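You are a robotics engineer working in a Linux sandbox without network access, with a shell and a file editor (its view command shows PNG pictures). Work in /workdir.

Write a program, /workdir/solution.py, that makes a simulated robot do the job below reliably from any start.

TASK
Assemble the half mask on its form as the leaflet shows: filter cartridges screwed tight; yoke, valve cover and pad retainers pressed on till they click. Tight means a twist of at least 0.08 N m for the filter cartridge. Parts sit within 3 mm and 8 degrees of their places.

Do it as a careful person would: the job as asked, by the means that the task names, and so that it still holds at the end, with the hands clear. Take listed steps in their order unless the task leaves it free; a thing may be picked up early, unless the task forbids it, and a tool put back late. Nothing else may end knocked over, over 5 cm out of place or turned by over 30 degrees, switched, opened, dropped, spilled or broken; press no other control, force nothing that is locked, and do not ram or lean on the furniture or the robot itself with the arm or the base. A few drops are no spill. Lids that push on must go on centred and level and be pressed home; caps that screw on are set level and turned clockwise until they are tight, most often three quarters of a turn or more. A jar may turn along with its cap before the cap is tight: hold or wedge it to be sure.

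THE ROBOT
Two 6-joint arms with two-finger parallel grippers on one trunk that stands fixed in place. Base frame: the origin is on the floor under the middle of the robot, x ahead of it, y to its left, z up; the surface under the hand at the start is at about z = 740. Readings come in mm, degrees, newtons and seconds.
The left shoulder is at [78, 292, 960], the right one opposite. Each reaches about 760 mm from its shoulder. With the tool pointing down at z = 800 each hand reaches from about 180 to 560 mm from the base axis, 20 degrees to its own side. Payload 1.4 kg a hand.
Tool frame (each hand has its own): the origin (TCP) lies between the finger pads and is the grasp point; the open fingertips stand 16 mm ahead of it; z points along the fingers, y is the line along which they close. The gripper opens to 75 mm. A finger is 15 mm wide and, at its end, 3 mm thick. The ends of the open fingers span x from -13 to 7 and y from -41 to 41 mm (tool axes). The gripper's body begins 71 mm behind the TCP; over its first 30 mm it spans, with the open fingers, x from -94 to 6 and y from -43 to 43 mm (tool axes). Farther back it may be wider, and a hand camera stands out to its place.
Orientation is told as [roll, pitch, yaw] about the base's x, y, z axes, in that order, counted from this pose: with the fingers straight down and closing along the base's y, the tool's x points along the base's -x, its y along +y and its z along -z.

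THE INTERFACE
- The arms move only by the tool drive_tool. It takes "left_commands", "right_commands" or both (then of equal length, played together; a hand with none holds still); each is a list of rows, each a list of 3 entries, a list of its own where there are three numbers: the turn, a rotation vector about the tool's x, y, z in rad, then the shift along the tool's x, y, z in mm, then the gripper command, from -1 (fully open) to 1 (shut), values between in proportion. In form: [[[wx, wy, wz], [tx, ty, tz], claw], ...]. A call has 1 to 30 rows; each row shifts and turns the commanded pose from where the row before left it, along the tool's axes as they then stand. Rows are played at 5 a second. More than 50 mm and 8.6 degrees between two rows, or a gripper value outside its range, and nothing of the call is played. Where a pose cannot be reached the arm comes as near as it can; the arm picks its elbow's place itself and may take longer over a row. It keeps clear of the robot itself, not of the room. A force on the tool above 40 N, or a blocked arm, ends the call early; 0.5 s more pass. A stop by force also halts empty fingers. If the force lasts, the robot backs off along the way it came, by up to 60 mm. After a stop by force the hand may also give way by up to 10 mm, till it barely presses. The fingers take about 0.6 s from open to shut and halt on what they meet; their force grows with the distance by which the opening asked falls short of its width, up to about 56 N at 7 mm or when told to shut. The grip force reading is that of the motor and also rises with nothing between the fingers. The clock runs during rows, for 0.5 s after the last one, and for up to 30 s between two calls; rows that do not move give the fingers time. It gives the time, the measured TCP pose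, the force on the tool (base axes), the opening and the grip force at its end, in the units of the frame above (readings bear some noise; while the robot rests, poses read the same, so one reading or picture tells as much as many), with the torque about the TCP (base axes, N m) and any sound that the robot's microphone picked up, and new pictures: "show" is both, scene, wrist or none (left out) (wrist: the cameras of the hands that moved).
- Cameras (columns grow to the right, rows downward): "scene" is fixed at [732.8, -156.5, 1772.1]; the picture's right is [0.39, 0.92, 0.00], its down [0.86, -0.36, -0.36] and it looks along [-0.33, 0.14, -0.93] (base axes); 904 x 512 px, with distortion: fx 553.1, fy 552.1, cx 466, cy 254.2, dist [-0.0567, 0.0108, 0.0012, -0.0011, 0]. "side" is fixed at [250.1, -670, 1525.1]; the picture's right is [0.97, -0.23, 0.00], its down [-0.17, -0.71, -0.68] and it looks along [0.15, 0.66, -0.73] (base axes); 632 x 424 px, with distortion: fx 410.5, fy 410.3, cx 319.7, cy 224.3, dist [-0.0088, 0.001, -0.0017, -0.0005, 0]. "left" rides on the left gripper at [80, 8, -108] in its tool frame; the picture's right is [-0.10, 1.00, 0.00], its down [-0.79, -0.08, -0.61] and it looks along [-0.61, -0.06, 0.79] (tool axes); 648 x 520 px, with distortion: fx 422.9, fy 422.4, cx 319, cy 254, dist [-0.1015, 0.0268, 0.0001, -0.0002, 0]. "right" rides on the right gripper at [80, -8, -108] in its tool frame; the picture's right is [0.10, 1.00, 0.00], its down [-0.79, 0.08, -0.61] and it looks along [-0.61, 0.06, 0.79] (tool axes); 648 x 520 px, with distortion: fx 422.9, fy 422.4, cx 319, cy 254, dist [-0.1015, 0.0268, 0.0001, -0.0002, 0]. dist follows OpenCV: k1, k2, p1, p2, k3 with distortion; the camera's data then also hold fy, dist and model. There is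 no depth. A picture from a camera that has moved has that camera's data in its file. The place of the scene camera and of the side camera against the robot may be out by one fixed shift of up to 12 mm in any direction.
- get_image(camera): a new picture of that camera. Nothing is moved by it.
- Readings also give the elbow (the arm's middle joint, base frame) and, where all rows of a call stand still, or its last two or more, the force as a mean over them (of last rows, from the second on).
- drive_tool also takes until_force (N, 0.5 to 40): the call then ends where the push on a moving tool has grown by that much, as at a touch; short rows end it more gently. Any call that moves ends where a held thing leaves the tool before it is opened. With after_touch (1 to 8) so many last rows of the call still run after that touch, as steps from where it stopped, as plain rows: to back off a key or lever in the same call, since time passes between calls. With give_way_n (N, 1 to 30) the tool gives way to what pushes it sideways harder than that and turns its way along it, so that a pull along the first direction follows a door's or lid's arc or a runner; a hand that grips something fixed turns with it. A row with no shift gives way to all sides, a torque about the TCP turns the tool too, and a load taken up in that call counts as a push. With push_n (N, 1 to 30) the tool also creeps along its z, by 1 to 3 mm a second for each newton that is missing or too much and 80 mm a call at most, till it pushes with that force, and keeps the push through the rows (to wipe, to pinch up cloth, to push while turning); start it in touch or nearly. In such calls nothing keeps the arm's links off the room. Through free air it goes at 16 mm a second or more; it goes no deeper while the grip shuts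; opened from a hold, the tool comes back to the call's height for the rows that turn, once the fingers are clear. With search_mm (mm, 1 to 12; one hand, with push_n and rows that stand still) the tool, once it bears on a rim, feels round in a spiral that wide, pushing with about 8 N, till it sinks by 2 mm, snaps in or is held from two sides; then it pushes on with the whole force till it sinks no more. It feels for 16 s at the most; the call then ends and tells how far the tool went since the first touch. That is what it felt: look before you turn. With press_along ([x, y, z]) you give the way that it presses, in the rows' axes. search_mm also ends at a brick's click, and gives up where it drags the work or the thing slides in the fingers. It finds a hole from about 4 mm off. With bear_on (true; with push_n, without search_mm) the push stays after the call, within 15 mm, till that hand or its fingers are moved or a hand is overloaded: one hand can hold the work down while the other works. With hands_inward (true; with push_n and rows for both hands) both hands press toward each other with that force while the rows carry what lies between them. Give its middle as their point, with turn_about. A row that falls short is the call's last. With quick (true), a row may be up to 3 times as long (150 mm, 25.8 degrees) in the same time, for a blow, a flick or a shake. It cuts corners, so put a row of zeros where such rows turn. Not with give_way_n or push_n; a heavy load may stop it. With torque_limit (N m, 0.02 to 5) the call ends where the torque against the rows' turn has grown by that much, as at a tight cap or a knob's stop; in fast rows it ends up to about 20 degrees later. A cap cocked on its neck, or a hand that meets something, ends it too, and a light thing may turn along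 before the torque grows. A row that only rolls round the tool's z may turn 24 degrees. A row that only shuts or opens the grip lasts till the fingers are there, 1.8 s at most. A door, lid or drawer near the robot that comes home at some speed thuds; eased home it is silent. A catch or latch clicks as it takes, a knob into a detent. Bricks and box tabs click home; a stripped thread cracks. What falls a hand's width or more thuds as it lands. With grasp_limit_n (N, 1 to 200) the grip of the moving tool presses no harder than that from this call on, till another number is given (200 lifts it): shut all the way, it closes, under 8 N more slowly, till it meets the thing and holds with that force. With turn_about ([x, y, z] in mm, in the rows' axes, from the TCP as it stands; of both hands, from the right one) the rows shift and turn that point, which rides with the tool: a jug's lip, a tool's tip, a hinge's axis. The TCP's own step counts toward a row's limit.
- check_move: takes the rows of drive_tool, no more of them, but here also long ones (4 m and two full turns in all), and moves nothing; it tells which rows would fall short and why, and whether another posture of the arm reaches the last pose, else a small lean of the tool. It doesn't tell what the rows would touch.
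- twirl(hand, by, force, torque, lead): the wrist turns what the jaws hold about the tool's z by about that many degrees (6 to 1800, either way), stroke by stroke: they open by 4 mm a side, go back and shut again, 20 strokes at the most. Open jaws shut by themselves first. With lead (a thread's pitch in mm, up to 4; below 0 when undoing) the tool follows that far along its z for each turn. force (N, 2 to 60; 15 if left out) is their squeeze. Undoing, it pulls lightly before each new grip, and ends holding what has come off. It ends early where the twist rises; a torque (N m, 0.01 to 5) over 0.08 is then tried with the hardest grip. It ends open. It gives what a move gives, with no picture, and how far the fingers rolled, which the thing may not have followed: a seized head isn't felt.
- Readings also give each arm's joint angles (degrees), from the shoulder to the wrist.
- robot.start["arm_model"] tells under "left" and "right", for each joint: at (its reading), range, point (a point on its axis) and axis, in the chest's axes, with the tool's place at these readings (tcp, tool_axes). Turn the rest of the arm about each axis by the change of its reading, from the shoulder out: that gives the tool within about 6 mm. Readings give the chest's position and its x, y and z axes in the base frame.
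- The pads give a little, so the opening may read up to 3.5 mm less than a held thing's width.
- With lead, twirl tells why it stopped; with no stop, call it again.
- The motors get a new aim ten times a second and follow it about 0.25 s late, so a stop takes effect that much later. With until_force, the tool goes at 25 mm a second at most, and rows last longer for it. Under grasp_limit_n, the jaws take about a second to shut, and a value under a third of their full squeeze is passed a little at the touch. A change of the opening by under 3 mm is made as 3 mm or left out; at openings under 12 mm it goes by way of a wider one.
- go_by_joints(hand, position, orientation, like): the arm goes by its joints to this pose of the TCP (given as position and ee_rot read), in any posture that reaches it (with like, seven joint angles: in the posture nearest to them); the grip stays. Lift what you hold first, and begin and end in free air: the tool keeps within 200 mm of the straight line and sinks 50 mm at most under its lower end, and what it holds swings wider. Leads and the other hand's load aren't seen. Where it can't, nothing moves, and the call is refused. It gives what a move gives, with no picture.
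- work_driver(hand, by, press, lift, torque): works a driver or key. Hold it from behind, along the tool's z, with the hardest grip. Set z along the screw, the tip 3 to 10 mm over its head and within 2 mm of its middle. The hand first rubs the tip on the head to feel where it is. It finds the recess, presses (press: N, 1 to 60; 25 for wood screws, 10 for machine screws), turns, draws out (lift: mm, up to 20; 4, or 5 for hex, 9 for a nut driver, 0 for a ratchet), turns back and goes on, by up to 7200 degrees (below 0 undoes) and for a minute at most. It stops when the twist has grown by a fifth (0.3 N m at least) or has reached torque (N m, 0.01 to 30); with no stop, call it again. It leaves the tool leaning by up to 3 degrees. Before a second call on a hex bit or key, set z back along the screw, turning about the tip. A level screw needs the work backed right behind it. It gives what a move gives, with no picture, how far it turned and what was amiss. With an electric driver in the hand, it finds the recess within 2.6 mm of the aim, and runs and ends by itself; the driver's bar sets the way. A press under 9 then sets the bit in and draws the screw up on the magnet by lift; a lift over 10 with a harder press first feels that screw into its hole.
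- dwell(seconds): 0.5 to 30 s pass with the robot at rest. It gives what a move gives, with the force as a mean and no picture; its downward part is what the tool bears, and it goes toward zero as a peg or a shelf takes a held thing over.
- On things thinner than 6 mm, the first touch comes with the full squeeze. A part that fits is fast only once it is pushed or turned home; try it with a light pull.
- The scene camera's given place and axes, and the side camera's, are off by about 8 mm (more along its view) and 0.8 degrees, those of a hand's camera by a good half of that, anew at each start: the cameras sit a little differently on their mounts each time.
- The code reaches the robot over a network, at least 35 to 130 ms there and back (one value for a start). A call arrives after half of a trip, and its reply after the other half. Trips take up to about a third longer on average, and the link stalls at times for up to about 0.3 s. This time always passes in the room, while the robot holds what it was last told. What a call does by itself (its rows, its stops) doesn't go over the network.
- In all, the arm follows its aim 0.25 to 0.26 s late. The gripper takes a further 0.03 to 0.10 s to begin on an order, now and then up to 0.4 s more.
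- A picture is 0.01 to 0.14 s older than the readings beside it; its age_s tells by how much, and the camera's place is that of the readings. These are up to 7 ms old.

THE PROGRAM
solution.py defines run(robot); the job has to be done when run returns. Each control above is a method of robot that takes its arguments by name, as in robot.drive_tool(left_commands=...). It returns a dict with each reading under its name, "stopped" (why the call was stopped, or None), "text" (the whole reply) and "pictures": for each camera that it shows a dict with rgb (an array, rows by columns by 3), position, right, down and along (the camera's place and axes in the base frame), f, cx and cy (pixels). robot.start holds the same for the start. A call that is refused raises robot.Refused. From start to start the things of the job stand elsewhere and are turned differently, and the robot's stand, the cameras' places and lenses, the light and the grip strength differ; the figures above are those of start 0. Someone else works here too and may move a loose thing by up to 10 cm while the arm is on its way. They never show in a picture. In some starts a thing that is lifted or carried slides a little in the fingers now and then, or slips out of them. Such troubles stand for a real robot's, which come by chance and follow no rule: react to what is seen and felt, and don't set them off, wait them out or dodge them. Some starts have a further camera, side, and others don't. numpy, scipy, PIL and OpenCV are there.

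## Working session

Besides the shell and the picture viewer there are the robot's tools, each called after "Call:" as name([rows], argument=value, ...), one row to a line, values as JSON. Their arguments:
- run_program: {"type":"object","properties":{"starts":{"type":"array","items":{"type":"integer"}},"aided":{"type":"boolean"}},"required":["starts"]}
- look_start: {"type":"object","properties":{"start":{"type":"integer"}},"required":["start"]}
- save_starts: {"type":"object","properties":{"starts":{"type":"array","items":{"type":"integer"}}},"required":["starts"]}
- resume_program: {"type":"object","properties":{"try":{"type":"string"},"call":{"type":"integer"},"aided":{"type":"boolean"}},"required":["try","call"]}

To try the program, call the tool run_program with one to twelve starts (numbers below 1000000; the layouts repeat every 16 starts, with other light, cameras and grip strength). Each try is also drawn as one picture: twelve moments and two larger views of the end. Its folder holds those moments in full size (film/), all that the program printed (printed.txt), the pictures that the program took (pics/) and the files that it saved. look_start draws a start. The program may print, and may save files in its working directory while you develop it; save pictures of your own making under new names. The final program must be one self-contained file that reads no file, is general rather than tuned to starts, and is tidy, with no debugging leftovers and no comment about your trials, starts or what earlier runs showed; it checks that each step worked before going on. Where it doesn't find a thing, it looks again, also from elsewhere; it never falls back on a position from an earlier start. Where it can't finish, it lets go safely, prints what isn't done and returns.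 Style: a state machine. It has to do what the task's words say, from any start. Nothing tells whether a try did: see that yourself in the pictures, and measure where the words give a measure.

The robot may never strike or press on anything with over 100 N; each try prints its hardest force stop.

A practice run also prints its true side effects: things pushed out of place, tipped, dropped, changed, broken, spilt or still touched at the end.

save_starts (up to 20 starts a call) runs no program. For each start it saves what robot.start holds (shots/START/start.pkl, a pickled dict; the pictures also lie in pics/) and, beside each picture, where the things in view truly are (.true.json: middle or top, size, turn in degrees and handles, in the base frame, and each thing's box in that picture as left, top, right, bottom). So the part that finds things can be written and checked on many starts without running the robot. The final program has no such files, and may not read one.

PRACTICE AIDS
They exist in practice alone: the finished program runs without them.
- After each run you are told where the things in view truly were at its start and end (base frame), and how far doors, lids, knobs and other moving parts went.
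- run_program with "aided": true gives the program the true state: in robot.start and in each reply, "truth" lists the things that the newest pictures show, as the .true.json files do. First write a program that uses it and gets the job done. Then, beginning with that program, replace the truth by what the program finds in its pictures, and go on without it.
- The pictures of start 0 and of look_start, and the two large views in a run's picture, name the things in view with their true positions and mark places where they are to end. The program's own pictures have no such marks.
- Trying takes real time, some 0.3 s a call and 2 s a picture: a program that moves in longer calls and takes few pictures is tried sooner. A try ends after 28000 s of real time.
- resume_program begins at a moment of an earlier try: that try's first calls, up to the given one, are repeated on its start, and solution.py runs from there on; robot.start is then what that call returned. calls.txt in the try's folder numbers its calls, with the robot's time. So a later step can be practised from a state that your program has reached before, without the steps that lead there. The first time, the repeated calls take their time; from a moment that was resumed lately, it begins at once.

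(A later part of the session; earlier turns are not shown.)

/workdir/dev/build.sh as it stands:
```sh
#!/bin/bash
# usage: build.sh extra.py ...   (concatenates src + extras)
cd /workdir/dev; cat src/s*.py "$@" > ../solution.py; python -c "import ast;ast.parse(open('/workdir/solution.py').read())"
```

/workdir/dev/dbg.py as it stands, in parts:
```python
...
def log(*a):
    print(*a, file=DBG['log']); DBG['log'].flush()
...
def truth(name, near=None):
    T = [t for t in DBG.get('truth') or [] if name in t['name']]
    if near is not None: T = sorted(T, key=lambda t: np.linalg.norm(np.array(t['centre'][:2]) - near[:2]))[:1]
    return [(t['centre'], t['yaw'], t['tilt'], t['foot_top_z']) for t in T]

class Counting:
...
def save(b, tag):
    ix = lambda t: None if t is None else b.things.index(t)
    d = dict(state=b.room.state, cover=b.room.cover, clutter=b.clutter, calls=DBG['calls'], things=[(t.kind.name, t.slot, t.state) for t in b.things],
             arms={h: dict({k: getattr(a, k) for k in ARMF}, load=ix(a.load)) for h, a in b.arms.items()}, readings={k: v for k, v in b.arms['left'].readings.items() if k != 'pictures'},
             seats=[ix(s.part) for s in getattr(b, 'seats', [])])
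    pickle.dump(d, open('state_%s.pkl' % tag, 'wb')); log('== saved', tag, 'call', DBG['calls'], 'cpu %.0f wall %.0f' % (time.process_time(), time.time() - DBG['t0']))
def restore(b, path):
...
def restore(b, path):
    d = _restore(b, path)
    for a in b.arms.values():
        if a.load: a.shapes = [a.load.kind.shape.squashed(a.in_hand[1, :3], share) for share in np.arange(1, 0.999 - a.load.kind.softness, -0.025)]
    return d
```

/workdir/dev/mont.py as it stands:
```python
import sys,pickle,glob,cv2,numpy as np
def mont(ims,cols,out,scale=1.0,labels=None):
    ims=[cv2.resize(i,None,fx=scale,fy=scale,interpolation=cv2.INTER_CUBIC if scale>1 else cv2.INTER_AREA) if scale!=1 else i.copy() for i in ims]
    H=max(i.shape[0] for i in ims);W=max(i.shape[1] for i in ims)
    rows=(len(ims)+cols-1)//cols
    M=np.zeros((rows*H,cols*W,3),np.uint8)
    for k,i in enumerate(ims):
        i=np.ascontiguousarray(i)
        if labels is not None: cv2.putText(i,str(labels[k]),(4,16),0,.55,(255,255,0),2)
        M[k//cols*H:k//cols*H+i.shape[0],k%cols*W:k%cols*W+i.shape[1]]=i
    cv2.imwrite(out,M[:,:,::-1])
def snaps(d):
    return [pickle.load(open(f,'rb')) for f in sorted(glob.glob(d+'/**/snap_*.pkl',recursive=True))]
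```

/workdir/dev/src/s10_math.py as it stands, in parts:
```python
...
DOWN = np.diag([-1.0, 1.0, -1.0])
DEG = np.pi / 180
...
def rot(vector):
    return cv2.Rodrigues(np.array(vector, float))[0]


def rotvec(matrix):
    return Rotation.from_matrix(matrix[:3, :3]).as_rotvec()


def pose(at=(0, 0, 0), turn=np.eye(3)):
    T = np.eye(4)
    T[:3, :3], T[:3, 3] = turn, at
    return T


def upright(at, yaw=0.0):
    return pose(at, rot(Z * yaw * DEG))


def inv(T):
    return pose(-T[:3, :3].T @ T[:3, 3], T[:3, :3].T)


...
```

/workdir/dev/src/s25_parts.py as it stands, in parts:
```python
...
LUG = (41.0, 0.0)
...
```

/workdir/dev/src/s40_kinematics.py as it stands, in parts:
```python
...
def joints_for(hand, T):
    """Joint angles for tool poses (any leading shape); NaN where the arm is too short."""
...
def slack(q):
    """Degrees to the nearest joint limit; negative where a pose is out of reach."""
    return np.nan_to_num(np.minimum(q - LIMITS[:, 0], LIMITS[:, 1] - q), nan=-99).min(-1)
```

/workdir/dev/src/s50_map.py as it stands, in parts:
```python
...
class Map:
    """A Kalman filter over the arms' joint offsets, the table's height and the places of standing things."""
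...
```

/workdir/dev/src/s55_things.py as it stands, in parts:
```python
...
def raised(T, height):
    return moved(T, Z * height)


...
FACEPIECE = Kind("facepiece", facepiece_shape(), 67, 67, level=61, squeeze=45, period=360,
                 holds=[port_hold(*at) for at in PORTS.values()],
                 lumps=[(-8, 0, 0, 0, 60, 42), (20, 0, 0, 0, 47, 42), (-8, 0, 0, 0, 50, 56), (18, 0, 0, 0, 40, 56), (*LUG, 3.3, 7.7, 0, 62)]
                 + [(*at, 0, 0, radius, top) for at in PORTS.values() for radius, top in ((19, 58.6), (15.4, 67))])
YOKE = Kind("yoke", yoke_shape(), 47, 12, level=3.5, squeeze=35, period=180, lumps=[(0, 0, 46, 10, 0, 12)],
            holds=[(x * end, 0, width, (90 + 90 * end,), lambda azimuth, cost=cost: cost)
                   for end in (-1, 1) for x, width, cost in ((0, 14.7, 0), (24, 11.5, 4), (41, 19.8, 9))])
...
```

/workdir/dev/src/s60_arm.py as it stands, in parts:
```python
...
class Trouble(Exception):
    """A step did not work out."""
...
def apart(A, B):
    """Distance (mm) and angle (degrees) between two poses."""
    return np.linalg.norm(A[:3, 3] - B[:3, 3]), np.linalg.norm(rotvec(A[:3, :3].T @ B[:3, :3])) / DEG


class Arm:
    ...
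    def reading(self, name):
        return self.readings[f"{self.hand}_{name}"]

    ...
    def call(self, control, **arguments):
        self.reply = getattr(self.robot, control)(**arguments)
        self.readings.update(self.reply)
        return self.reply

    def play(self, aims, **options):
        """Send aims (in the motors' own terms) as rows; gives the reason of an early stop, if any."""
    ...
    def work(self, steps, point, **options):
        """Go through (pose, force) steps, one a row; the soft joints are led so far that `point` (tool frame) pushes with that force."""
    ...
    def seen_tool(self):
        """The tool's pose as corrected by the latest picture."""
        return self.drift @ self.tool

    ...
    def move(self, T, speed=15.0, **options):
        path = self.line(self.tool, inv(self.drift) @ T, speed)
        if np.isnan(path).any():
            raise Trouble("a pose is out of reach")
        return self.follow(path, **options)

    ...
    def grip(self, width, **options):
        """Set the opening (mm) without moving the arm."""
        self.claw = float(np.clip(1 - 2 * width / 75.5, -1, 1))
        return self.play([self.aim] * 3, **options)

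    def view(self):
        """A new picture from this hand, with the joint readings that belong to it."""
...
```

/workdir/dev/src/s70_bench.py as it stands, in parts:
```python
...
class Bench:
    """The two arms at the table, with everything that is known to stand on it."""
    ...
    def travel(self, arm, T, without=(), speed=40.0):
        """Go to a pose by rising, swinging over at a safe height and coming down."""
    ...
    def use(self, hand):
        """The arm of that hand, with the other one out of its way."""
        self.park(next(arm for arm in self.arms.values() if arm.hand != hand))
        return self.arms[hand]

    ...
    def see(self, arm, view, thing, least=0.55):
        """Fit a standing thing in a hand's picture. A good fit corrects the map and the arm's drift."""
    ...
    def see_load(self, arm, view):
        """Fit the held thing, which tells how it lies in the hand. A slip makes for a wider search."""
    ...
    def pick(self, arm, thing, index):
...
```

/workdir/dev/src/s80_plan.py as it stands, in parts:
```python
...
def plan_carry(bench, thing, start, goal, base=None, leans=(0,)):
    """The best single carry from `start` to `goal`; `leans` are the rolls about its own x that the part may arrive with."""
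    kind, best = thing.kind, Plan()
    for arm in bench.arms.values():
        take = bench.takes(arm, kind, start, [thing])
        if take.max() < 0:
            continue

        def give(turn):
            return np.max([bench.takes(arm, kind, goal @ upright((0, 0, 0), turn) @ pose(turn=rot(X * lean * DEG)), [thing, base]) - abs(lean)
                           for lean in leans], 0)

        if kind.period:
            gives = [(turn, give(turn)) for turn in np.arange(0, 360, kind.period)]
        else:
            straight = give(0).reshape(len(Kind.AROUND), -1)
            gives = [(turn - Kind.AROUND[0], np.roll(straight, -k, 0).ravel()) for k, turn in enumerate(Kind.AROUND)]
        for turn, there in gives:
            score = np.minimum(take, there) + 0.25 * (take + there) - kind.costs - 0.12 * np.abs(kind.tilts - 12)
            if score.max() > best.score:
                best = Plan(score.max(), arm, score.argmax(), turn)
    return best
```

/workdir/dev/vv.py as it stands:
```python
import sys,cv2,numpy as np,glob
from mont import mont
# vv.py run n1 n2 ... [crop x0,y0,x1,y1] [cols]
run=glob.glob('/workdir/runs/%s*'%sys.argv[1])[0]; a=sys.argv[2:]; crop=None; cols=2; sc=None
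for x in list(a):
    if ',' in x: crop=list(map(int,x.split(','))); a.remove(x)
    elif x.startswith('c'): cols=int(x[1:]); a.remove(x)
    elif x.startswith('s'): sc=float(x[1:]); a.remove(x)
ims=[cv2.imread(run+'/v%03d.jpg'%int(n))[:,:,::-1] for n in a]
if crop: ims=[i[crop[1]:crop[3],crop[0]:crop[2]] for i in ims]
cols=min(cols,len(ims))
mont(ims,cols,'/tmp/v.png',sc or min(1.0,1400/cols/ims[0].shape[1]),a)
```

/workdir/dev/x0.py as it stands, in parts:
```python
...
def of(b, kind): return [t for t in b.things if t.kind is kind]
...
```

```bash
cd /workdir/runs/016_start0; grep load log.txt | head -12 | cut -c1-170; grep TRIAL log.txt; tail -1 log.txt
```

```text
  v004 load outlet valve OK score 0.88 n 43 surprise 1.4 sd [0.15 0.16 0.67] moved [ 0.85 -0.12  0.49] [-0.15 -0.46  0.09] w 6.5
  v005 load outlet valve OK score 0.89 n 43 surprise 1.5 sd [0.15 0.16 0.67] moved [ 0.03 -0.06  0.01] [ 0.3  -0.14 -0.19] w 6.5
  v006 load outlet valve OK score 0.84 n 43 surprise 1.6 sd [0.16 0.16 0.68] moved [ 0.06  0.03 -0.06] [-0.12 -0.36  0.07] w 6.5
  v007 load outlet valve OK score 0.83 n 43 surprise 1.4 sd [0.16 0.16 0.67] moved [-0.04 -0.01 -0.06] [-0.14  0.28  0.08] w 6.5
  v008 load outlet valve OK score 0.70 n 26 surprise 0.9 sd [0.19 0.22 0.69] moved [-0.41 -0.01  0.  ] [ 0.    1.19 -0.  ] w 6.5
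  v009 load outlet valve OK score 0.71 n 44 surprise 2.0 sd [0.2  0.16 1.6 ] moved [-0.89 -0.14 -0.45] [-1.18  9.79  0.76] w 6.5
  v010 load outlet valve OK score 0.85 n 47 surprise 2.2 sd [0.16 0.16 1.52] moved [1.47 0.11 0.26] [  1.22 -10.42  -0.74] w 6.5
  v011 load outlet valve OK score 0.83 n 45 surprise 0.2 sd [0.15 0.15 0.67] moved [-0.03 -0.   -0.11] [-0.08 -0.29  0.05] w 6.5
  v012 load outlet valve OK score 0.85 n 16 surprise 0.3 sd [0.22 0.23 0.69] moved [-0.13  0.08 -0.02] [ 0.04  0.41 -0.02] w 6.5
  v013 load outlet valve OK score 0.72 n 21 surprise 0.3 sd [0.21 0.23 0.69] moved [-0.01  0.04  0.02] [ 0.15 -0.   -0.09] w 6.5
  v014 load outlet valve OK score 0.87 n 43 surprise 0.4 sd [0.15 0.16 0.67] moved [ 0.21 -0.07 -0.01] [-0.06 -0.71  0.04] w 6.5
  v015 load outlet valve OK score 0.81 n 45 surprise 0.3 sd [0.16 0.15 0.67] moved [-0.01 -0.03  0.03] [-0.2   0.12  0.13] w 6.5
TRIAL plain [-1.23 -0.46  5.49  0.53] [ 1.11 -1.47  0.46  1.1 ] [0.63 0.52 2.05 9.45] [([513.0, -18.0, 821.0], -55.0, 1, [812.0, 829.0])]
TRIAL plain [-1.    1.63  4.98  0.71] [-0.24  0.04  0.49  0.3 ] [ 0.2  -1.11  0.85  0.35] [([512.0, -20.0, 820.0], -56.0, 0, [812.0, 828.0])]
TRIAL plain [-0.13 -0.32  5.74  0.3 ] [ 0.44 -1.31  0.46  0.43] [-0.22  0.28  0.89  0.63] [([513.0, -18.0, 820.0], -56.0, 1, [812.0, 829.0])]
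TRIAL plain [0.77 0.77 5.98 0.24] [0.66 0.62 0.47 0.92] [ 0.38 -1.38  1.11  0.45] [([512.0, -21.0, 821.0], -56.0, 1, [813.0, 829.0])]
TRIAL plain [-0.03  1.95  5.08  0.33] [0.87 0.2  0.52 0.74] [ 0.24 -1.17  1.57  0.83] [([512.0, -20.0, 822.0], -56.0, 1, [813.0, 830.0])]
TRIAL plain [0.1  1.57 6.91 0.39] [0.41 1.4  0.48 0.86] [ 0.76 -1.29  3.57  1.46] [([512.0, -21.0, 823.0], -56.0, 1, [815.0, 831.0])]
TRIAL plain [-0.81  2.72  6.16  0.1 ] [1.69 1.98 2.46 6.39] [1.19 0.36 3.32 3.08] [([513.0, -18.0, 822.0], -56.0, 6, [812.0, 831.0])]
TRIAL plain [-1.93  2.22  5.46  0.25] [1.5  1.24 0.68 4.7 ] [ 1.4  -1.65  2.68  7.12] [([512.0, -18.0, 821.0], -57.0, 6, [812.0, 830.0])]
TRIAL hook [ 0.95  2.66  7.25 11.91] [ 3.27 -0.47 -0.65  2.03] [([513.0, -19.0, 820.0], -57.0, 1, [812.0, 829.0])]
TRIAL hook [3.35 2.7  9.29 9.48] [-0.41  0.83  3.82  0.58] [([511.0, -16.0, 825.0], -57.0, 2, [816.0, 834.0])]
TRIAL hook [2.68 0.97 8.23 9.04] [3.77 0.93 1.3  3.86] [([514.0, -18.0, 822.0], -57.0, 2, [814.0, 831.0])]
TRIAL hook [3.93 3.56 9.   9.35] [-3.74  2.37  3.69  0.77] [([509.0, -13.0, 825.0], -57.0, 3, [816.0, 834.0])]
TRIAL hook [ 3.78  1.18 10.07  9.26] [ 3.12  0.93 -1.03  1.24] [([513.0, -18.0, 820.0], -57.0, 1, [812.0, 829.0])]
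TRIAL hook [ 3.09 -0.17 10.8   9.59] [-3.26 -1.28  3.57  0.83] [([508.0, -16.0, 824.0], -57.0, 3, [815.0, 833.0])]
TRIAL hook [ 1.21  1.5  10.14  8.85] [-4.    3.14  3.73  0.81] [([509.0, -11.0, 825.0], -57.0, 3, [816.0, 834.0])]
TRIAL hook [ 3.3  -1.56 10.52  9.06] [-3.9  -2.78  3.87  0.66] [([506.0, -16.0, 825.0], -57.0, 3, [817.0, 834.0])]
[([505.0, -15.0, 825.0], -57.0, 0, [817.0, 833.0])] [([554.0, -20.0, 783.0], -91.0, 0, [750.0, 817.0])]
```

```bash
cd /workdir/dev
sed -i 's/- kind.costs - 0.12 \* np.abs(kind.tilts - 12)/- kind.costs - 0.12 * np.abs(kind.tilts - 12) - 0.04 * np.maximum(kind.tilts - 30, 0) ** 2/; s/\[thing, base\]) - abs(lean)/[thing, base]) - 0.4 * abs(lean)/' src/s80_plan.py
cat > x5.py <<'E'
def look(b, a, base, goal):
    v = a.view(); b.see(a, v, base)
    if a.load: b.see_load(a, v)
    return inv(goal()) @ a.seen_tool() @ a.in_hand
def reach(b, a, T):
    off = b.room.state[Map.OFFSETS[a.hand]]
    for lean in sorted(np.arange(-25, 26, 1.0), key=abs):
        P = T @ pose(turn=rot(X * lean * DEG))
        if min(slack(joints_for(a.hand, raised(P, h) @ inv(a.in_hand)) - off) - m for h, m in ((0, 8), (25, 3))) > 0: return lean
    raise Trouble('reach')
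def run(robot):
    robot = Counting(robot)
    b = Bench(robot); restore(b, '/workdir/runs/013_start0/state_face.pkl')
    face, yoke = of(b, FACEPIECE)[0], of(b, YOKE)[0]
    seat = lambda turn=0: face.place @ upright((*LUG, 55), 90 + turn)
    p = plan_carry(b, yoke, yoke.place, seat(), face, np.arange(-20, 21, 4)); log('plan', p.score, p.arm.hand, YOKE.tilts[p.grip], YOKE.costs[p.grip], p.turn)
    a = b.use(p.arm.hand); b.pick(a, yoke, p.grip); log(truth('yoke'))
    goal = lambda: seat(p.turn)
    lean = reach(b, a, goal()); log('lean', lean)
    def at(h, off=np.zeros(3)): return raised(goal(), h) @ pose(off, rot(X * lean * DEG)) @ inv(a.in_hand)
    def rel(E): return np.r_[E[:3, 3], rotvec(E) / DEG]
    b.travel(a, at(25)); look(b, a, face, goal); save(b, 'over')
    rng = np.random.default_rng(2)
    for k in range(10):
        off = np.r_[rng.uniform(-1, 1, 2), 0] * (k > 2)
        a.move(at(15, off)); look(b, a, face, goal); a.move(at(10.5, off), speed=4); E0 = look(b, a, face, goal)
        a.move(at(0, off), speed=3); E1 = look(b, a, face, goal)
        log('TRIAL', rel(E0), rel(E1), truth('yoke'))
        if k > 6 and E1[2, 3] < 5: break
    save(b, 'in')
    for f in (3, 6, 12, 20, 28):
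        T = a.seen_tool(); a.work([(T, -Z * f)] * 4, a.in_hand[:3, 3]); E1 = look(b, a, face, goal)
        log('PRESS', f, rel(E1), truth('yoke'), a.reading('force'))
    a.work([(a.seen_tool(), -Z * f) for f in (20, 10, 4, 0, 0)], a.in_hand[:3, 3])
    a.grip(26); a.load = None; a.move(raised(a.seen_tool(), 15)); a.view(); log(truth('yoke'), truth('face'))
E
./build.sh dbg.py x0.py x5.py
```

```text
(no output)
```

Call:
resume_program(try="013_start0", call=49, aided=true)

```text
start 0: the program ran to its end; ended at 173 s after 95 calls; force stops 0; side effects: hm yoke is still touched; picture: runs/017_start0/film.png
truly, at the start (base frame, mm): mask facepiece middle [589.0, 153.0, 773.0], turned -89.0 degrees; inlet valve middle [447.0, 154.0, 748.0], turned 134.0 degrees; inlet valve middle [475.0, 327.0, 748.0], turned -105.0 degrees; outlet valve middle [601.0, 334.0, 748.0], turned -16.0 degrees; dust pad middle [479.0, -238.0, 745.0], turned -161.0 degrees; dust pad middle [655.0, -242.0, 745.0], turned -25.0 degrees; valve cover middle [478.0, 404.0, 752.0], turned -105.0 degrees; strap yoke middle [436.0, 254.0, 746.0], turned 157.0 degrees; filter cartridge middle [302.0, 35.0, 758.0], turned 129.0 degrees; pad retainer middle [370.0, -371.0, 747.0], turned -13.0 degrees; filter cartridge middle [318.0, -79.0, 758.0], turned 15.0 degrees; pad retainer middle [554.0, -184.0, 747.0], turned 179.0 degrees
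truly, at the end (base frame, mm): mask facepiece middle [554.0, -20.0, 783.0], turned -90.0 degrees; inlet valve middle [447.0, 154.0, 748.0], turned 134.0 degrees; inlet valve middle [475.0, 327.0, 748.0], turned -105.0 degrees; outlet valve middle [601.0, 334.0, 748.0], turned -16.0 degrees; dust pad middle [479.0, -238.0, 745.0], turned -161.0 degrees; dust pad middle [655.0, -242.0, 745.0], turned -25.0 degrees; valve cover middle [478.0, 404.0, 752.0], turned -105.0 degrees; strap yoke middle [594.0, -20.0, 809.0], turned 90.0 degrees; filter cartridge middle [302.0, 35.0, 758.0], turned 129.0 degrees; pad retainer middle [370.0, -371.0, 747.0], turned -13.0 degrees; filter cartridge middle [318.0, -79.0, 758.0], turned 15.0 degrees; pad retainer middle [554.0, -184.0, 747.0], turned 179.0 degrees; leaflet middle [795.0, 97.0, 873.0], turned -88.0 degrees; yellow wedge middle [493.0, -609.0, 753.0], turned 180.0 degrees; red wedge middle [590.0, -609.0, 753.0], turned 0.0 degrees; red wedge middle [475.0, -722.0, 753.0], turned -3.0 degrees
```

```bash
cd /workdir/runs/017_start0; head -14 log.txt | cut -c1-170; grep -E "TRIAL|PRESS|reply|STOP|saved" log.txt | cut -c1-200; tail -1 log.txt
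```

```text
plan 9.107714204909563 left 35.0 0 0
  v000 see yoke OK score 0.75 n 197 surprise 2.1 sd [0.11 0.36 0.85] at [437.82 252.08 739.62] 156.8 drift [1.35 0.11 2.08]
  v001 see yoke OK score 0.75 n 234 surprise 1.3 sd [0.09 0.12 0.65] at [437.86 251.16 738.93] 156.8 drift [0.9  0.82 0.99]
  v002 see yoke OK score 0.72 n 225 surprise 1.0 sd [0.09 0.07 0.62] at [437.8  250.93 738.71] 156.8 drift [0.99 0.51 0.84]
  v003 see yoke OK score 0.74 n 213 surprise 0.8 sd [0.1  0.07 0.71] at [437.82 251.05 738.81] 156.8 drift [ 0.69 -0.19  0.4 ]
  v004 load yoke OK score 0.81 n 171 surprise 0.5 sd [0.15 0.09 0.51] moved [-0.27 -0.02 -0.19] [ 0.23  0.2  -0.37] w 14.0
[([434.0, 253.0, 771.0], 157.0, 1, [764.0, 777.0])]
lean -16.0
  v005 see facepiece OK score 0.76 n 583 surprise 0.6 sd [0.12 0.05 0.21] at [553.98 -24.15 749.52] -0.4 drift [ 0.24  0.88 -0.25]
  v005 load yoke OK score 0.76 n 172 surprise 0.5 sd [0.15 0.09 0.51] moved [-0.05 -0.02  0.19] [ 0.04  0.07 -0.  ] w 14.0
== saved over call 70 cpu 3 wall 20
  v006 see facepiece OK score 0.74 n 533 surprise 0.6 sd [0.12 0.05 0.21] at [553.94 -24.34 749.54] -0.3 drift [ 0.34  0.82 -0.22]
  v006 load yoke OK score 0.75 n 171 surprise 0.5 sd [0.15 0.09 0.51] moved [ 0.04 -0.02 -0.07] [ 0.12 -0.01 -0.05] w 14.0
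  v007 see facepiece OK score 0.73 n 522 surprise 0.5 sd [0.12 0.05 0.21] at [554.   -24.35 749.52] -0.3 drift [-0.34  0.04 -0.23]
== saved over call 70 cpu 3 wall 20
TRIAL [ -0.48   0.59  11.55 -15.79  -0.02  -0.13] [ -0.73  -0.74   2.85 -16.32   0.21   0.13] [([593.0, -20.0, 814.0], 90.0, 17, [805.0, 822.0])]
TRIAL [ -0.1   -0.47  13.41 -16.37   0.2    0.03] [ -0.09  -0.89   2.98 -16.18   0.33   0.11] [([594.0, -20.0, 813.0], 90.0, 17, [804.0, 822.0])]
TRIAL [  0.63  -1.7   14.66 -16.28   0.03   0.09] [ -0.43  -0.7    2.95 -16.03   0.31   0.05] [([593.0, -20.0, 813.0], 90.0, 17, [804.0, 822.0])]
TRIAL [ -0.41  -0.13   7.4  -15.72  -0.12   0.12] [ -0.52  -1.19   2.56 -15.97  -0.01   0.1 ] [([594.0, -20.0, 813.0], 90.0, 17, [804.0, 822.0])]
TRIAL [ -1.77  -0.65  14.68 -15.82   0.14  -0.23] [ -3.05  -3.     9.57 -16.74   0.48  -0.03] [([596.0, -22.0, 819.0], 90.0, 17, [810.0, 828.0])]
TRIAL [ -0.03  -1.72  10.84 -16.24   0.27  -0.02] [ -0.05  -1.22   7.05 -15.76   0.21  -0.08] [([594.0, -20.0, 817.0], 90.0, 16, [809.0, 826.0])]
TRIAL [  0.29   0.31  11.16 -16.14  -0.1   -0.01] [ -0.82  -0.82   3.53 -16.13   0.29   0.17] [([594.0, -20.0, 813.0], 90.0, 17, [805.0, 822.0])]
TRIAL [ -1.29  -1.45  13.74 -16.51   0.41  -0.15] [ -0.86  -1.01   7.24 -16.1    0.44   0.05] [([594.0, -21.0, 817.0], 90.0, 17, [808.0, 826.0])]
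TRIAL [ -0.05  -0.84  14.54 -16.21   0.24  -0.  ] [ -0.89  -1.65   8.1  -16.48   0.31  -0.07] [([595.0, -20.0, 818.0], 90.0, 17, [809.0, 827.0])]
TRIAL [ -0.34  -1.71  10.85 -16.02  -0.05   0.11] [ -1.64  -3.56   9.05 -16.62   0.41   0.01] [([596.0, -21.0, 819.0], 90.0, 17, [810.0, 828.0])]
== saved in call 130 cpu 17 wall 90
PRESS 3 [ -1.26  -3.01   9.27 -16.65   0.41  -0.05] [([596.0, -21.0, 819.0], 90.0, 17, [810.0, 828.0])] [2.0, -0.8, 3.7]
PRESS 6 [  0.21   0.13   4.53 -15.97  -0.06  -0.05] [([593.0, -19.0, 815.0], 90.0, 17, [807.0, 824.0])] [-0.4, 0.3, 4.0]
PRESS 12 [  0.28  -0.98   1.72 -15.94   0.12   0.04] [([594.0, -19.0, 812.0], 90.0, 17, [803.0, 821.0])] [2.3, 0.2, 12.1]
  t=165 STOPPED stopped in row 6 (left hand): the arm was blocked; the commanded pose is now the measured one
  t=165 reply {'stopped in row 6 (left hand)': 'the arm was blocked; the commanded pose is now the measured one'}
PRESS 20 [  0.08  -0.99   2.03 -15.67   0.71  -0.08] [([594.0, -20.0, 812.0], 89.0, 16, [803.0, 821.0])] [-2.0, -0.1, 0.3]
  t=168 STOPPED stopped in row 8 (left hand): the arm was blocked; the commanded pose is now the measured one
  t=168 reply {'stopped in row 8 (left hand)': 'the arm was blocked; the commanded pose is now the measured one'}
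PRESS 28 [  0.19  -1.44   1.72 -15.24   1.87   0.01] [([593.0, -20.0, 815.0], 90.0, 16, [805.0, 824.0])] [-11.4, 5.5, 1.4]
[([594.0, -20.0, 809.0], 90.0, 0, [803.0, 815.0])] [([554.0, -20.0, 783.0], -90.0, 0, [750.0, 817.0])]
```

```bash
cd /workdir/dev; cat > t10.py <<'E'
exec(open('dv2.py').read())
M=pickle.load(open(glob.glob('../runs/%s*/mot.pkl'%sys.argv[1])[0],'rb')); pq=None
for i,(h,aim,read,F,Mo,ja,w,ff,st) in enumerate(M):
    q=joints_for(h,read)
    if i>=int(sys.argv[2]) and i<int(sys.argv[3]): print(i,'step',q-pq,'lead',joints_for(h,aim)-q,'%.0f mm %.0f deg'%apart(aim,read),'z %.1f'%read[2,3],F, 'STOP' if st else '')
    pq=q
print(q)
E
python t10.py 017 9 46; python vv.py 017 7 8 39 40 200,200,1296,950; ls ../runs/017_start0/*.jpg | tail -1
```

```text
9 step [ 0.18 -0.    0.08 -0.06  0.28  0.22] lead [ 0.01 -0.43  0.1   0.23  0.2   0.11] 2 mm 0 deg z 756.5 [-3.4, 0.0, 1.0] 
10 step [-0.1   0.02 -0.13  0.19  0.11 -0.18] lead [-0.06 -0.42  0.23  0.04  0.07 -0.14] 2 mm 0 deg z 756.6 [0.1, -0.3, -0.5] 
11 step [ 0.   -0.    0.04  0.27 -0.31  0.11] lead [ 0.11 -0.44  0.2  -0.23  0.06  0.18] 3 mm 0 deg z 756.1 [-0.7, -0.4, -0.4] 
12 step [ 0.01 -0.03  0.02  0.13 -0.06 -0.01] lead [ 0.1  -0.41  0.18 -0.37  0.12  0.19] 3 mm 1 deg z 756.0 [-0.5, 0.6, 0.0] 
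13 step [ 0.   -4.99 -0.99  6.18  0.02  0.05] lead [ 0.04 -0.42 -0.06 -0.23  0.1   0.14] 4 mm 1 deg z 781.0 [0.6, -0.7, -1.2] 
14 step [ 23.87  42.58 -93.69  52.82 -12.73 -45.52] lead [ 0.06  0.38 -0.21 -0.04 -0.16 -0.16] 3 mm 0 deg z 849.3 [-2.5, 0.4, 1.0] 
15 step [ 0.22  0.39  2.19 -2.74 -0.    0.46] lead [-0.07  0.07 -0.01  0.09 -0.29 -0.15] 1 mm 0 deg z 836.5 [0.5, -0.6, -0.2] 
16 step [-0.1  -0.12  0.58 -0.36 -0.08 -0.39] lead [-0.08 -0.53  0.54 -0.65 -0.09 -0.07] 4 mm 1 deg z 834.9 [-0.7, 0.9, -0.7] 
17 step [-0.1  -0.47  3.2  -3.44  0.14  0.08] lead [-0.06  0.85 -0.66  0.39  0.15  0.17] 6 mm 1 deg z 826.1 [-2.0, 1.9, 1.5] 
18 step [ 0.09 -0.43 -2.38  3.08  0.04  0.  ] lead [-0.25 -0.11 -0.48  0.19  0.11 -0.36] 5 mm 1 deg z 839.7 [-13.5, 6.9, -0.7] 
19 step [-0.16  0.18  0.47 -0.73 -0.12 -0.06] lead [-0.13  1.22 -1.74  1.09 -0.24 -0.2 ] 4 mm 1 deg z 836.3 [-0.9, 0.5, 0.7] 
20 step [-0.08  0.56  1.24 -1.82 -0.12 -0.02] lead [-0.05  0.73 -0.37  0.22 -0.04 -0.18] 6 mm 1 deg z 826.1 [4.9, -2.5, 1.1] 
21 step [ 0.12 -0.52 -1.22  2.23  0.26 -0.17] lead [ 0.02 -0.06 -1.61  0.92  0.13 -0.14] 10 mm 1 deg z 834.9 [0.6, -0.5, -1.2] 
22 step [ 0.05  0.44 -1.31  0.5   0.03  0.07] lead [ 0.1   0.3   0.58 -0.77  0.1   0.3 ] 6 mm 0 deg z 837.6 [-3.0, 0.8, -0.7] 
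23 step [ 0.    0.33  2.04 -2.31 -0.34  0.09] lead [ 0.13  0.48  0.25 -0.31  0.12  0.17] 6 mm 0 deg z 825.9 [-0.6, 0.3, 1.2] 
24 step [ 0.1   0.11 -2.19  2.44  0.34 -0.06] lead [ 0.04  0.3  -1.05  0.72  0.11 -0.23] 2 mm 0 deg z 833.7 [-2.1, 0.1, -0.6] 
25 step [ 0.08  0.07  0.54 -0.75  0.12  0.47] lead [ 0.01  0.23 -0.41  0.22  0.11  0.  ] 1 mm 0 deg z 830.8 [2.1, -0.9, 0.7] 
26 step [-0.05  0.27  0.71 -1.1  -0.09 -0.3 ] lead [ 0.06  0.23  0.83 -0.94 -0.12 -0.08] 6 mm 0 deg z 825.7 [-2.5, 1.1, 0.6] 
27 step [ 0.02 -0.22 -1.81  2.57 -0.01 -0.19] lead [ 0.09 -1.22  0.75 -0.68 -0.11 -0.07] 10 mm 1 deg z 834.6 [-0.3, 0.6, -1.4] 
28 step [ 0.    0.15 -0.73  0.08 -0.25  0.18] lead [ 0.04 -1.11  2.27 -1.77  0.04  0.27] 1 mm 1 deg z 837.5 [-7.6, 4.2, -0.2] 
29 step [-0.05 -0.68  2.9  -3.27  0.12  0.07] lead [ 0.09 -0.19  1.54 -0.97  0.34  0.27] 7 mm 1 deg z 832.5 [2.2, -1.1, 0.8] 
30 step [-0.19  0.28 -3.15  3.47  0.2  -0.22] lead [-0.09 -0.87  1.62 -1.04  0.01 -0.07] 1 mm 0 deg z 842.8 [-2.4, 1.1, 0.5] 
31 step [-0.17 -0.21  2.39 -2.05 -0.37  0.07] lead [-0.04 -0.24 -0.24  0.3   0.01  0.15] 3 mm 0 deg z 834.0 [2.7, -1.0, -1.0] 
32 step [ 0.05  0.36  0.21 -0.34 -0.2  -0.02] lead [ 0.08  0.53  1.08 -1.27  0.54  0.25] 10 mm 1 deg z 829.7 [3.9, -1.5, 3.5] 
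33 step [ 0.23 -0.77  0.43  0.63  0.46  0.17] lead [-0.   -0.78  0.05 -0.08  0.12  0.15] 8 mm 1 deg z 833.7 [14.6, -6.9, -0.5] 
34 step [ 0.02 -0.07  0.09 -0.35  0.04 -0.17] lead [ 0.09 -0.57  0.2  -0.38  0.08 -0.17] 6 mm 1 deg z 834.6 [7.8, -3.7, -1.3] 
35 step [-0.07  0.42  1.26 -2.   -0.32  0.14] lead [ 0.12  0.56  0.07 -0.1   0.04  0.11] 6 mm 1 deg z 826.2 [-2.9, 0.9, 1.0] 
36 step [-0.06 -0.57 -1.16  2.33  0.11 -0.43] lead [ 0.14 -0.38 -0.98  0.36  0.2   0.01] 10 mm 1 deg z 835.1 [0.7, -0.9, -0.7] 
37 step [-0.03  0.44 -0.93 -0.11 -0.28  0.05] lead [ 0.11  0.54 -0.2   0.25  0.05  0.4 ] 5 mm 1 deg z 836.7 [-1.9, 1.2, 0.2] 
38 step [ 0.02  0.36  0.78 -1.03 -0.05  0.24] lead [ 0.05  0.69  0.93 -0.86  0.43  0.11] 12 mm 1 deg z 829.9 [-4.0, 1.9, 1.4] 
39 step [ 0.05 -0.36 -1.2   2.35  0.05 -0.15] lead [-0.   -0.76  0.17 -0.53  0.44 -0.23] 8 mm 1 deg z 836.8 [-0.9, 0.7, -1.9] 
40 step [-0.01  0.04  0.02 -0.72  0.08 -0.02] lead [ 0.01 -0.7   1.03 -0.81  0.33 -0.19] 2 mm 1 deg z 837.6 [0.5, -0.9, 0.2] 
41 step [-0.03  0.04  1.63 -1.93  0.02 -0.15] lead [ 0.04  0.84  0.96 -0.84  0.28 -0.04] 14 mm 1 deg z 830.6 [1.3, -0.8, 2.7] 
42 step [-0.08  0.73 -2.48  2.82 -0.07  0.06] lead [ 0.11  0.    0.03 -0.26  0.35  0.24] 1 mm 0 deg z 833.2 [-4.6, 1.9, -0.6] 
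43 step [ 0.08  0.   -0.04 -0.64  0.18  0.22] lead [ 0.01 -0.91  1.07 -0.79  0.14  0.08] 4 mm 1 deg z 834.5 [0.2, -0.4, -0.1] 
44 step [-0.02 -0.36  1.58 -1.91 -0.12 -0.21] lead [ 0.02 -0.25  1.18 -0.92 -0.13 -0.05] 3 mm 0 deg z 832.1 [1.2, -1.9, 1.1] 
45 step [ 0.01 -0.23  0.57 -0.25 -0.04 -0.03] lead [0.01 1.28 0.44 1.9  0.41 0.24] 23 mm 4 deg z 831.4 [2.0, -0.8, 3.7] 
[ 27.74  64.09  46.05  39.68  66.28 -61.97]
../runs/017_start0/v041.jpg
```

```bash
cd /workdir/dev; python t10.py 017 46 56; cat > x6.py <<'E'
def run(robot):
    robot = Counting(robot)
    b = Bench(robot); restore(b, '/workdir/runs/017_start0/state_over.pkl'); a = b.arms['left']
    def rep(tag): log(tag, 'ja', a.reading('joint angles'), 'lead', joints_for('left', a.aim) - joints_for('left', a.read), 'd', a.aim[:3, 3] - a.read[:3, 3])
    rep('start'); A = a.aim
    for k in range(4): a.play([A] * 3); rep('zero')
    for k in range(6): a.play([raised(A, .01 * k)] * 3); rep('tiny')
    for k in range(8): a.play([raised(A, 12), raised(A, 12), raised(A, 6), A, A]); rep('updown')
    for k in range(6): a.play([raised(A, 12), raised(A, 12), raised(A, 6), A, A, A, A, A, A]); rep('updown+')
    for k in range(6): a.play([raised(A, 12)] * 2 + [raised(A, h) for h in np.linspace(11, 0, 12)]); rep('slow')
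    for k in range(5):
        a.play([raised(A, 12)] * 2); a.call('go_by_joints', hand='left', position=A[:3, 3].tolist(), orientation=Rotation.from_matrix(A[:3, :3] @ DOWN).as_euler('xyz', degrees=True).tolist()); a.aim = A; rep('joints')
E
./build.sh dbg.py x0.py x6.py
```

```text
46 step [ 0.12  0.26  0.22  0.71  0.23 -0.01] lead [-0.11  2.88  1.58  3.21  0.94  0.73] 52 mm 8 deg z 825.9 [-0.4, 0.3, 4.0] 
47 step [-0.07  0.06  0.97 -0.67  0.15  0.05] lead [-0.04  5.65  2.37  8.26  2.02  1.13] 102 mm 17 deg z 820.4 [2.3, 0.2, 12.1] 
48 step [-0.06 -0.63  1.1  -2.04 -0.79 -0.16] lead [ 0.02  9.78  4.29 14.58  4.25  1.97] 176 mm 30 deg z 824.3 [-2.0, -0.1, 0.3] STOP
49 step [-0.03 -2.09  4.31 -3.51  0.26  0.27] lead [ 0.03 14.25  3.04 22.07  4.58  2.14] 229 mm 40 deg z 825.6 [-11.4, 5.5, 1.4] STOP
50 step [-0.02  0.14 -0.07  0.21  0.21  0.37] lead [ 0.02 -0.14  0.07 -0.29 -0.21 -0.37] 2 mm 1 deg z 824.0 [-1.8, 0.7, 3.1] 
51 step [-0.03  0.08 -0.13  0.27  0.03 -0.07] lead [ 0.05 -0.21  0.2  -0.55 -0.24 -0.3 ] 3 mm 1 deg z 823.5 [-1.9, 1.6, 1.1] 
52 step [-0.01  0.35 -2.63  4.45  0.25 -0.07] lead [ 0.05 -1.75  0.65 -1.88 -0.42 -0.14] 20 mm 3 deg z 827.8 [0.8, -0.2, 0.5] 
[ 27.74  64.09  46.05  39.68  66.28 -61.97]
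```

Call:
resume_program(try="017_start0", call=70)

```text
start 0: the program ran to its end; ended at 167 s after 40 calls; force stops 0; side effects: hm yoke is still touched; picture: runs/018_start0/film.png
truly, at the start (base frame, mm): mask facepiece middle [589.0, 153.0, 773.0], turned -89.0 degrees; inlet valve middle [447.0, 154.0, 748.0], turned 134.0 degrees; inlet valve middle [475.0, 327.0, 748.0], turned -105.0 degrees; outlet valve middle [601.0, 334.0, 748.0], turned -16.0 degrees; dust pad middle [479.0, -238.0, 745.0], turned -161.0 degrees; dust pad middle [655.0, -242.0, 745.0], turned -25.0 degrees; valve cover middle [478.0, 404.0, 752.0], turned -105.0 degrees; strap yoke middle [436.0, 254.0, 746.0], turned 157.0 degrees; filter cartridge middle [302.0, 35.0, 758.0], turned 129.0 degrees; pad retainer middle [370.0, -371.0, 747.0], turned -13.0 degrees; filter cartridge middle [318.0, -79.0, 758.0], turned 15.0 degrees; pad retainer middle [554.0, -184.0, 747.0], turned 179.0 degrees
truly, at the end (base frame, mm): mask facepiece middle [554.0, -20.0, 783.0], turned -90.0 degrees; inlet valve middle [447.0, 154.0, 748.0], turned 134.0 degrees; inlet valve middle [475.0, 327.0, 748.0], turned -105.0 degrees; outlet valve middle [601.0, 334.0, 748.0], turned -16.0 degrees; dust pad middle [479.0, -238.0, 745.0], turned -161.0 degrees; dust pad middle [655.0, -242.0, 745.0], turned -25.0 degrees; valve cover middle [478.0, 404.0, 752.0], turned -105.0 degrees; strap yoke middle [592.0, -20.0, 836.0], turned 90.0 degrees; filter cartridge middle [302.0, 35.0, 758.0], turned 129.0 degrees; pad retainer middle [370.0, -371.0, 747.0], turned -13.0 degrees; filter cartridge middle [318.0, -79.0, 758.0], turned 15.0 degrees; pad retainer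 middle [554.0, -184.0, 747.0], turned 179.0 degrees; leaflet middle [795.0, 97.0, 873.0], turned -88.0 degrees; yellow wedge middle [493.0, -609.0, 753.0], turned 180.0 degrees; red wedge middle [590.0, -609.0, 753.0], turned 0.0 degrees; red wedge middle [475.0, -722.0, 753.0], turned -3.0 degrees
```

```bash
cd /workdir/runs/018_start0; cut -c1-170 log.txt
```

```text
start ja [27.9, 65.7, 0.0, 38.1, 45.6, 66.2, -62.1] lead [ 0.06  0.38 -0.21 -0.04 -0.16 -0.16] d [-0.26 -1.02 -2.46]
zero ja [27.9, 65.7, 0.0, 38.1, 45.6, 66.2, -62.1] lead [ 0.04  0.4  -0.26 -0.01 -0.17 -0.18] d [-0.16 -0.92 -2.46]
zero ja [27.9, 65.7, 0.0, 38.1, 45.6, 66.2, -62.1] lead [ 0.04  0.45 -0.37  0.06 -0.17 -0.18] d [-0.06 -0.92 -2.36]
zero ja [27.9, 65.7, 0.0, 38.1, 45.6, 66.2, -62.1] lead [ 0.04  0.45 -0.37  0.06 -0.17 -0.18] d [-0.06 -0.92 -2.36]
zero ja [27.9, 65.7, 0.0, 38.1, 45.6, 66.2, -62.1] lead [ 0.04  0.45 -0.37  0.06 -0.17 -0.18] d [-0.06 -0.92 -2.36]
tiny ja [27.9, 65.7, 0.0, 38.1, 45.6, 66.2, -62.1] lead [ 0.03  0.43 -0.33  0.04 -0.18 -0.19] d [-0.06 -0.82 -2.36]
tiny ja [27.9, 65.7, 0.0, 38.1, 45.6, 66.2, -62.1] lead [ 0.03  0.43 -0.35  0.07 -0.18 -0.19] d [-0.06 -0.82 -2.25]
tiny ja [27.9, 65.7, 0.0, 38.1, 45.6, 66.2, -62.1] lead [ 0.03  0.43 -0.36  0.07 -0.18 -0.19] d [-0.06 -0.82 -2.24]
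tiny ja [27.9, 65.7, 0.0, 38.1, 45.6, 66.2, -62.1] lead [ 0.03  0.43 -0.36  0.07 -0.18 -0.19] d [-0.06 -0.82 -2.23]
tiny ja [27.9, 65.7, 0.0, 38.1, 45.6, 66.2, -62.1] lead [ 0.03  0.43 -0.36  0.07 -0.18 -0.19] d [-0.06 -0.82 -2.22]
tiny ja [27.9, 65.7, 0.0, 38.1, 45.6, 66.2, -62.1] lead [ 0.02  0.47 -0.48  0.14 -0.18 -0.19] d [ 0.04 -0.82 -2.11]
updown ja [28.0, 66.2, 0.0, 37.6, 46.1, 66.2, -62.1] lead [-0.02 -0.1   0.27 -0.46 -0.15 -0.18] d [ 0.84 -0.62  0.34]
updown ja [28.0, 66.4, 0.0, 36.4, 46.7, 66.2, -62.2] lead [-0.04 -0.28  1.53 -1.03 -0.21 -0.2 ] d [-1.16  0.48 -4.56]
updown ja [27.9, 66.4, 0.0, 36.7, 46.5, 66.2, -62.2] lead [ 0.04 -0.37  1.31 -0.95 -0.2  -0.08] d [-1.06 -0.62 -2.46]
updown ja [27.9, 66.7, 0.0, 37.2, 46.2, 66.2, -62.2] lead [ 0.02 -0.68  0.92 -0.76 -0.17 -0.1 ] d [ 0.34 -0.92  2.84]
updown ja [27.9, 67.0, 0.0, 35.2, 47.2, 66.2, -62.3] lead [ 0.08 -0.73  2.35 -1.44 -0.14 -0.08] d [-2.36 -0.22 -4.26]
updown ja [27.8, 66.8, 0.0, 37.0, 46.5, 66.2, -62.3] lead [ 0.13 -0.76  0.96 -0.97 -0.16  0.04] d [ 0.34 -2.32  3.74]
updown ja [27.8, 66.8, 0.0, 36.7, 46.4, 66.2, -62.4] lead [ 0.12 -0.58  0.98 -0.74 -0.16  0.07] d [-0.76 -1.62  1.34]
updown ja [27.9, 66.5, 0.0, 37.8, 46.0, 66.2, -62.4] lead [ 0.07 -0.32  0.14 -0.44 -0.18  0.09] d [ 0.84 -1.92  3.34]
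updown+ ja [27.8, 66.4, 0.0, 37.6, 46.2, 66.2, -62.4] lead [ 0.12 -0.34  0.44 -0.79 -0.16  0.08] d [ 0.84 -2.42  2.34]
updown+ ja [27.8, 66.4, 0.0, 38.2, 45.8, 66.1, -62.5] lead [ 0.2  -0.27 -0.27 -0.19 -0.12  0.16] d [ 0.64 -3.22  4.84]
updown+ ja [27.8, 66.4, 0.0, 37.9, 45.9, 66.1, -62.5] lead [ 0.14 -0.29 -0.01 -0.39 -0.09  0.26] d [ 0.74 -2.52  3.74]
updown+ ja [27.8, 66.1, 0.0, 38.3, 45.8, 66.1, -62.5] lead [ 0.19  0.06 -0.47 -0.15 -0.03  0.21] d [ 0.74 -2.92  2.54]
updown+ ja [27.8, 66.2, 0.0, 37.5, 46.2, 66.1, -62.5] lead [ 0.16 -0.03  0.31 -0.58 -0.14  0.16] d [-0.26 -2.32 -0.56]
updown+ ja [27.7, 66.0, 0.0, 37.5, 46.6, 66.1, -62.6] lead [ 0.27  0.06  0.51 -1.06 -0.04  0.25] d [ 0.04 -3.52 -1.86]
slow ja [27.9, 66.1, 0.0, 37.7, 46.3, 66.1, -62.5] lead [ 0.08  0.14  0.07 -0.71 -0.03  0.26] d [ 1.24 -1.82 -0.66]
slow ja [27.9, 66.0, 0.0, 37.9, 46.1, 66.1, -62.5] lead [ 0.1   0.24 -0.19 -0.45 -0.07  0.24] d [ 0.94 -2.02 -0.46]
slow ja [27.9, 66.1, 0.0, 38.2, 46.2, 66.1, -62.5] lead [ 0.09 -0.02 -0.09 -0.76 -0.03  0.29] d [ 2.14 -2.42  2.04]
slow ja [27.9, 66.0, 0.0, 37.8, 46.1, 66.1, -62.5] lead [ 0.01  0.12 -0.06 -0.48 -0.06  0.25] d [ 1.24 -1.12 -0.06]
slow ja [28.0, 66.1, 0.0, 36.9, 46.5, 66.1, -62.5] lead [-0.02 -0.04  1.05 -0.94  0.    0.19] d [-0.26  0.38 -4.46]
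slow ja [28.0, 66.2, 0.0, 37.0, 46.6, 66.1, -62.5] lead [-0.04 -0.03  0.79 -0.95 -0.05  0.16] d [ 0.64 -0.02 -2.86]
joints ja [28.1, 66.3, 0.0, 36.6, 46.5, 66.1, -62.5] lead [-0.1  -0.28  1.57 -1.13 -0.03  0.18] d [-0.56  1.38 -4.76]
joints ja [28.0, 66.0, 0.0, 37.8, 45.8, 66.1, -62.5] lead [ 0.01  0.22 -0.07 -0.06 -0.03  0.14] d [-0.16 -0.22 -1.76]
joints ja [28.0, 66.0, 0.0, 37.6, 45.7, 66.1, -62.5] lead [-0.01  0.19  0.24 -0.12 -0.07  0.19] d [-0.96  0.28 -3.26]
joints ja [28.1, 65.9, 0.0, 37.9, 45.5, 66.1, -62.4] lead [-0.12  0.34 -0.21  0.13 -0.09  0.12] d [ 0.14  1.08 -2.46]
joints ja [28.0, 65.9, 0.0, 37.9, 45.6, 66.1, -62.4] lead [-0.    0.19  0.02 -0.06 -0.03  0.17] d [-0.36  0.08 -2.06]
```

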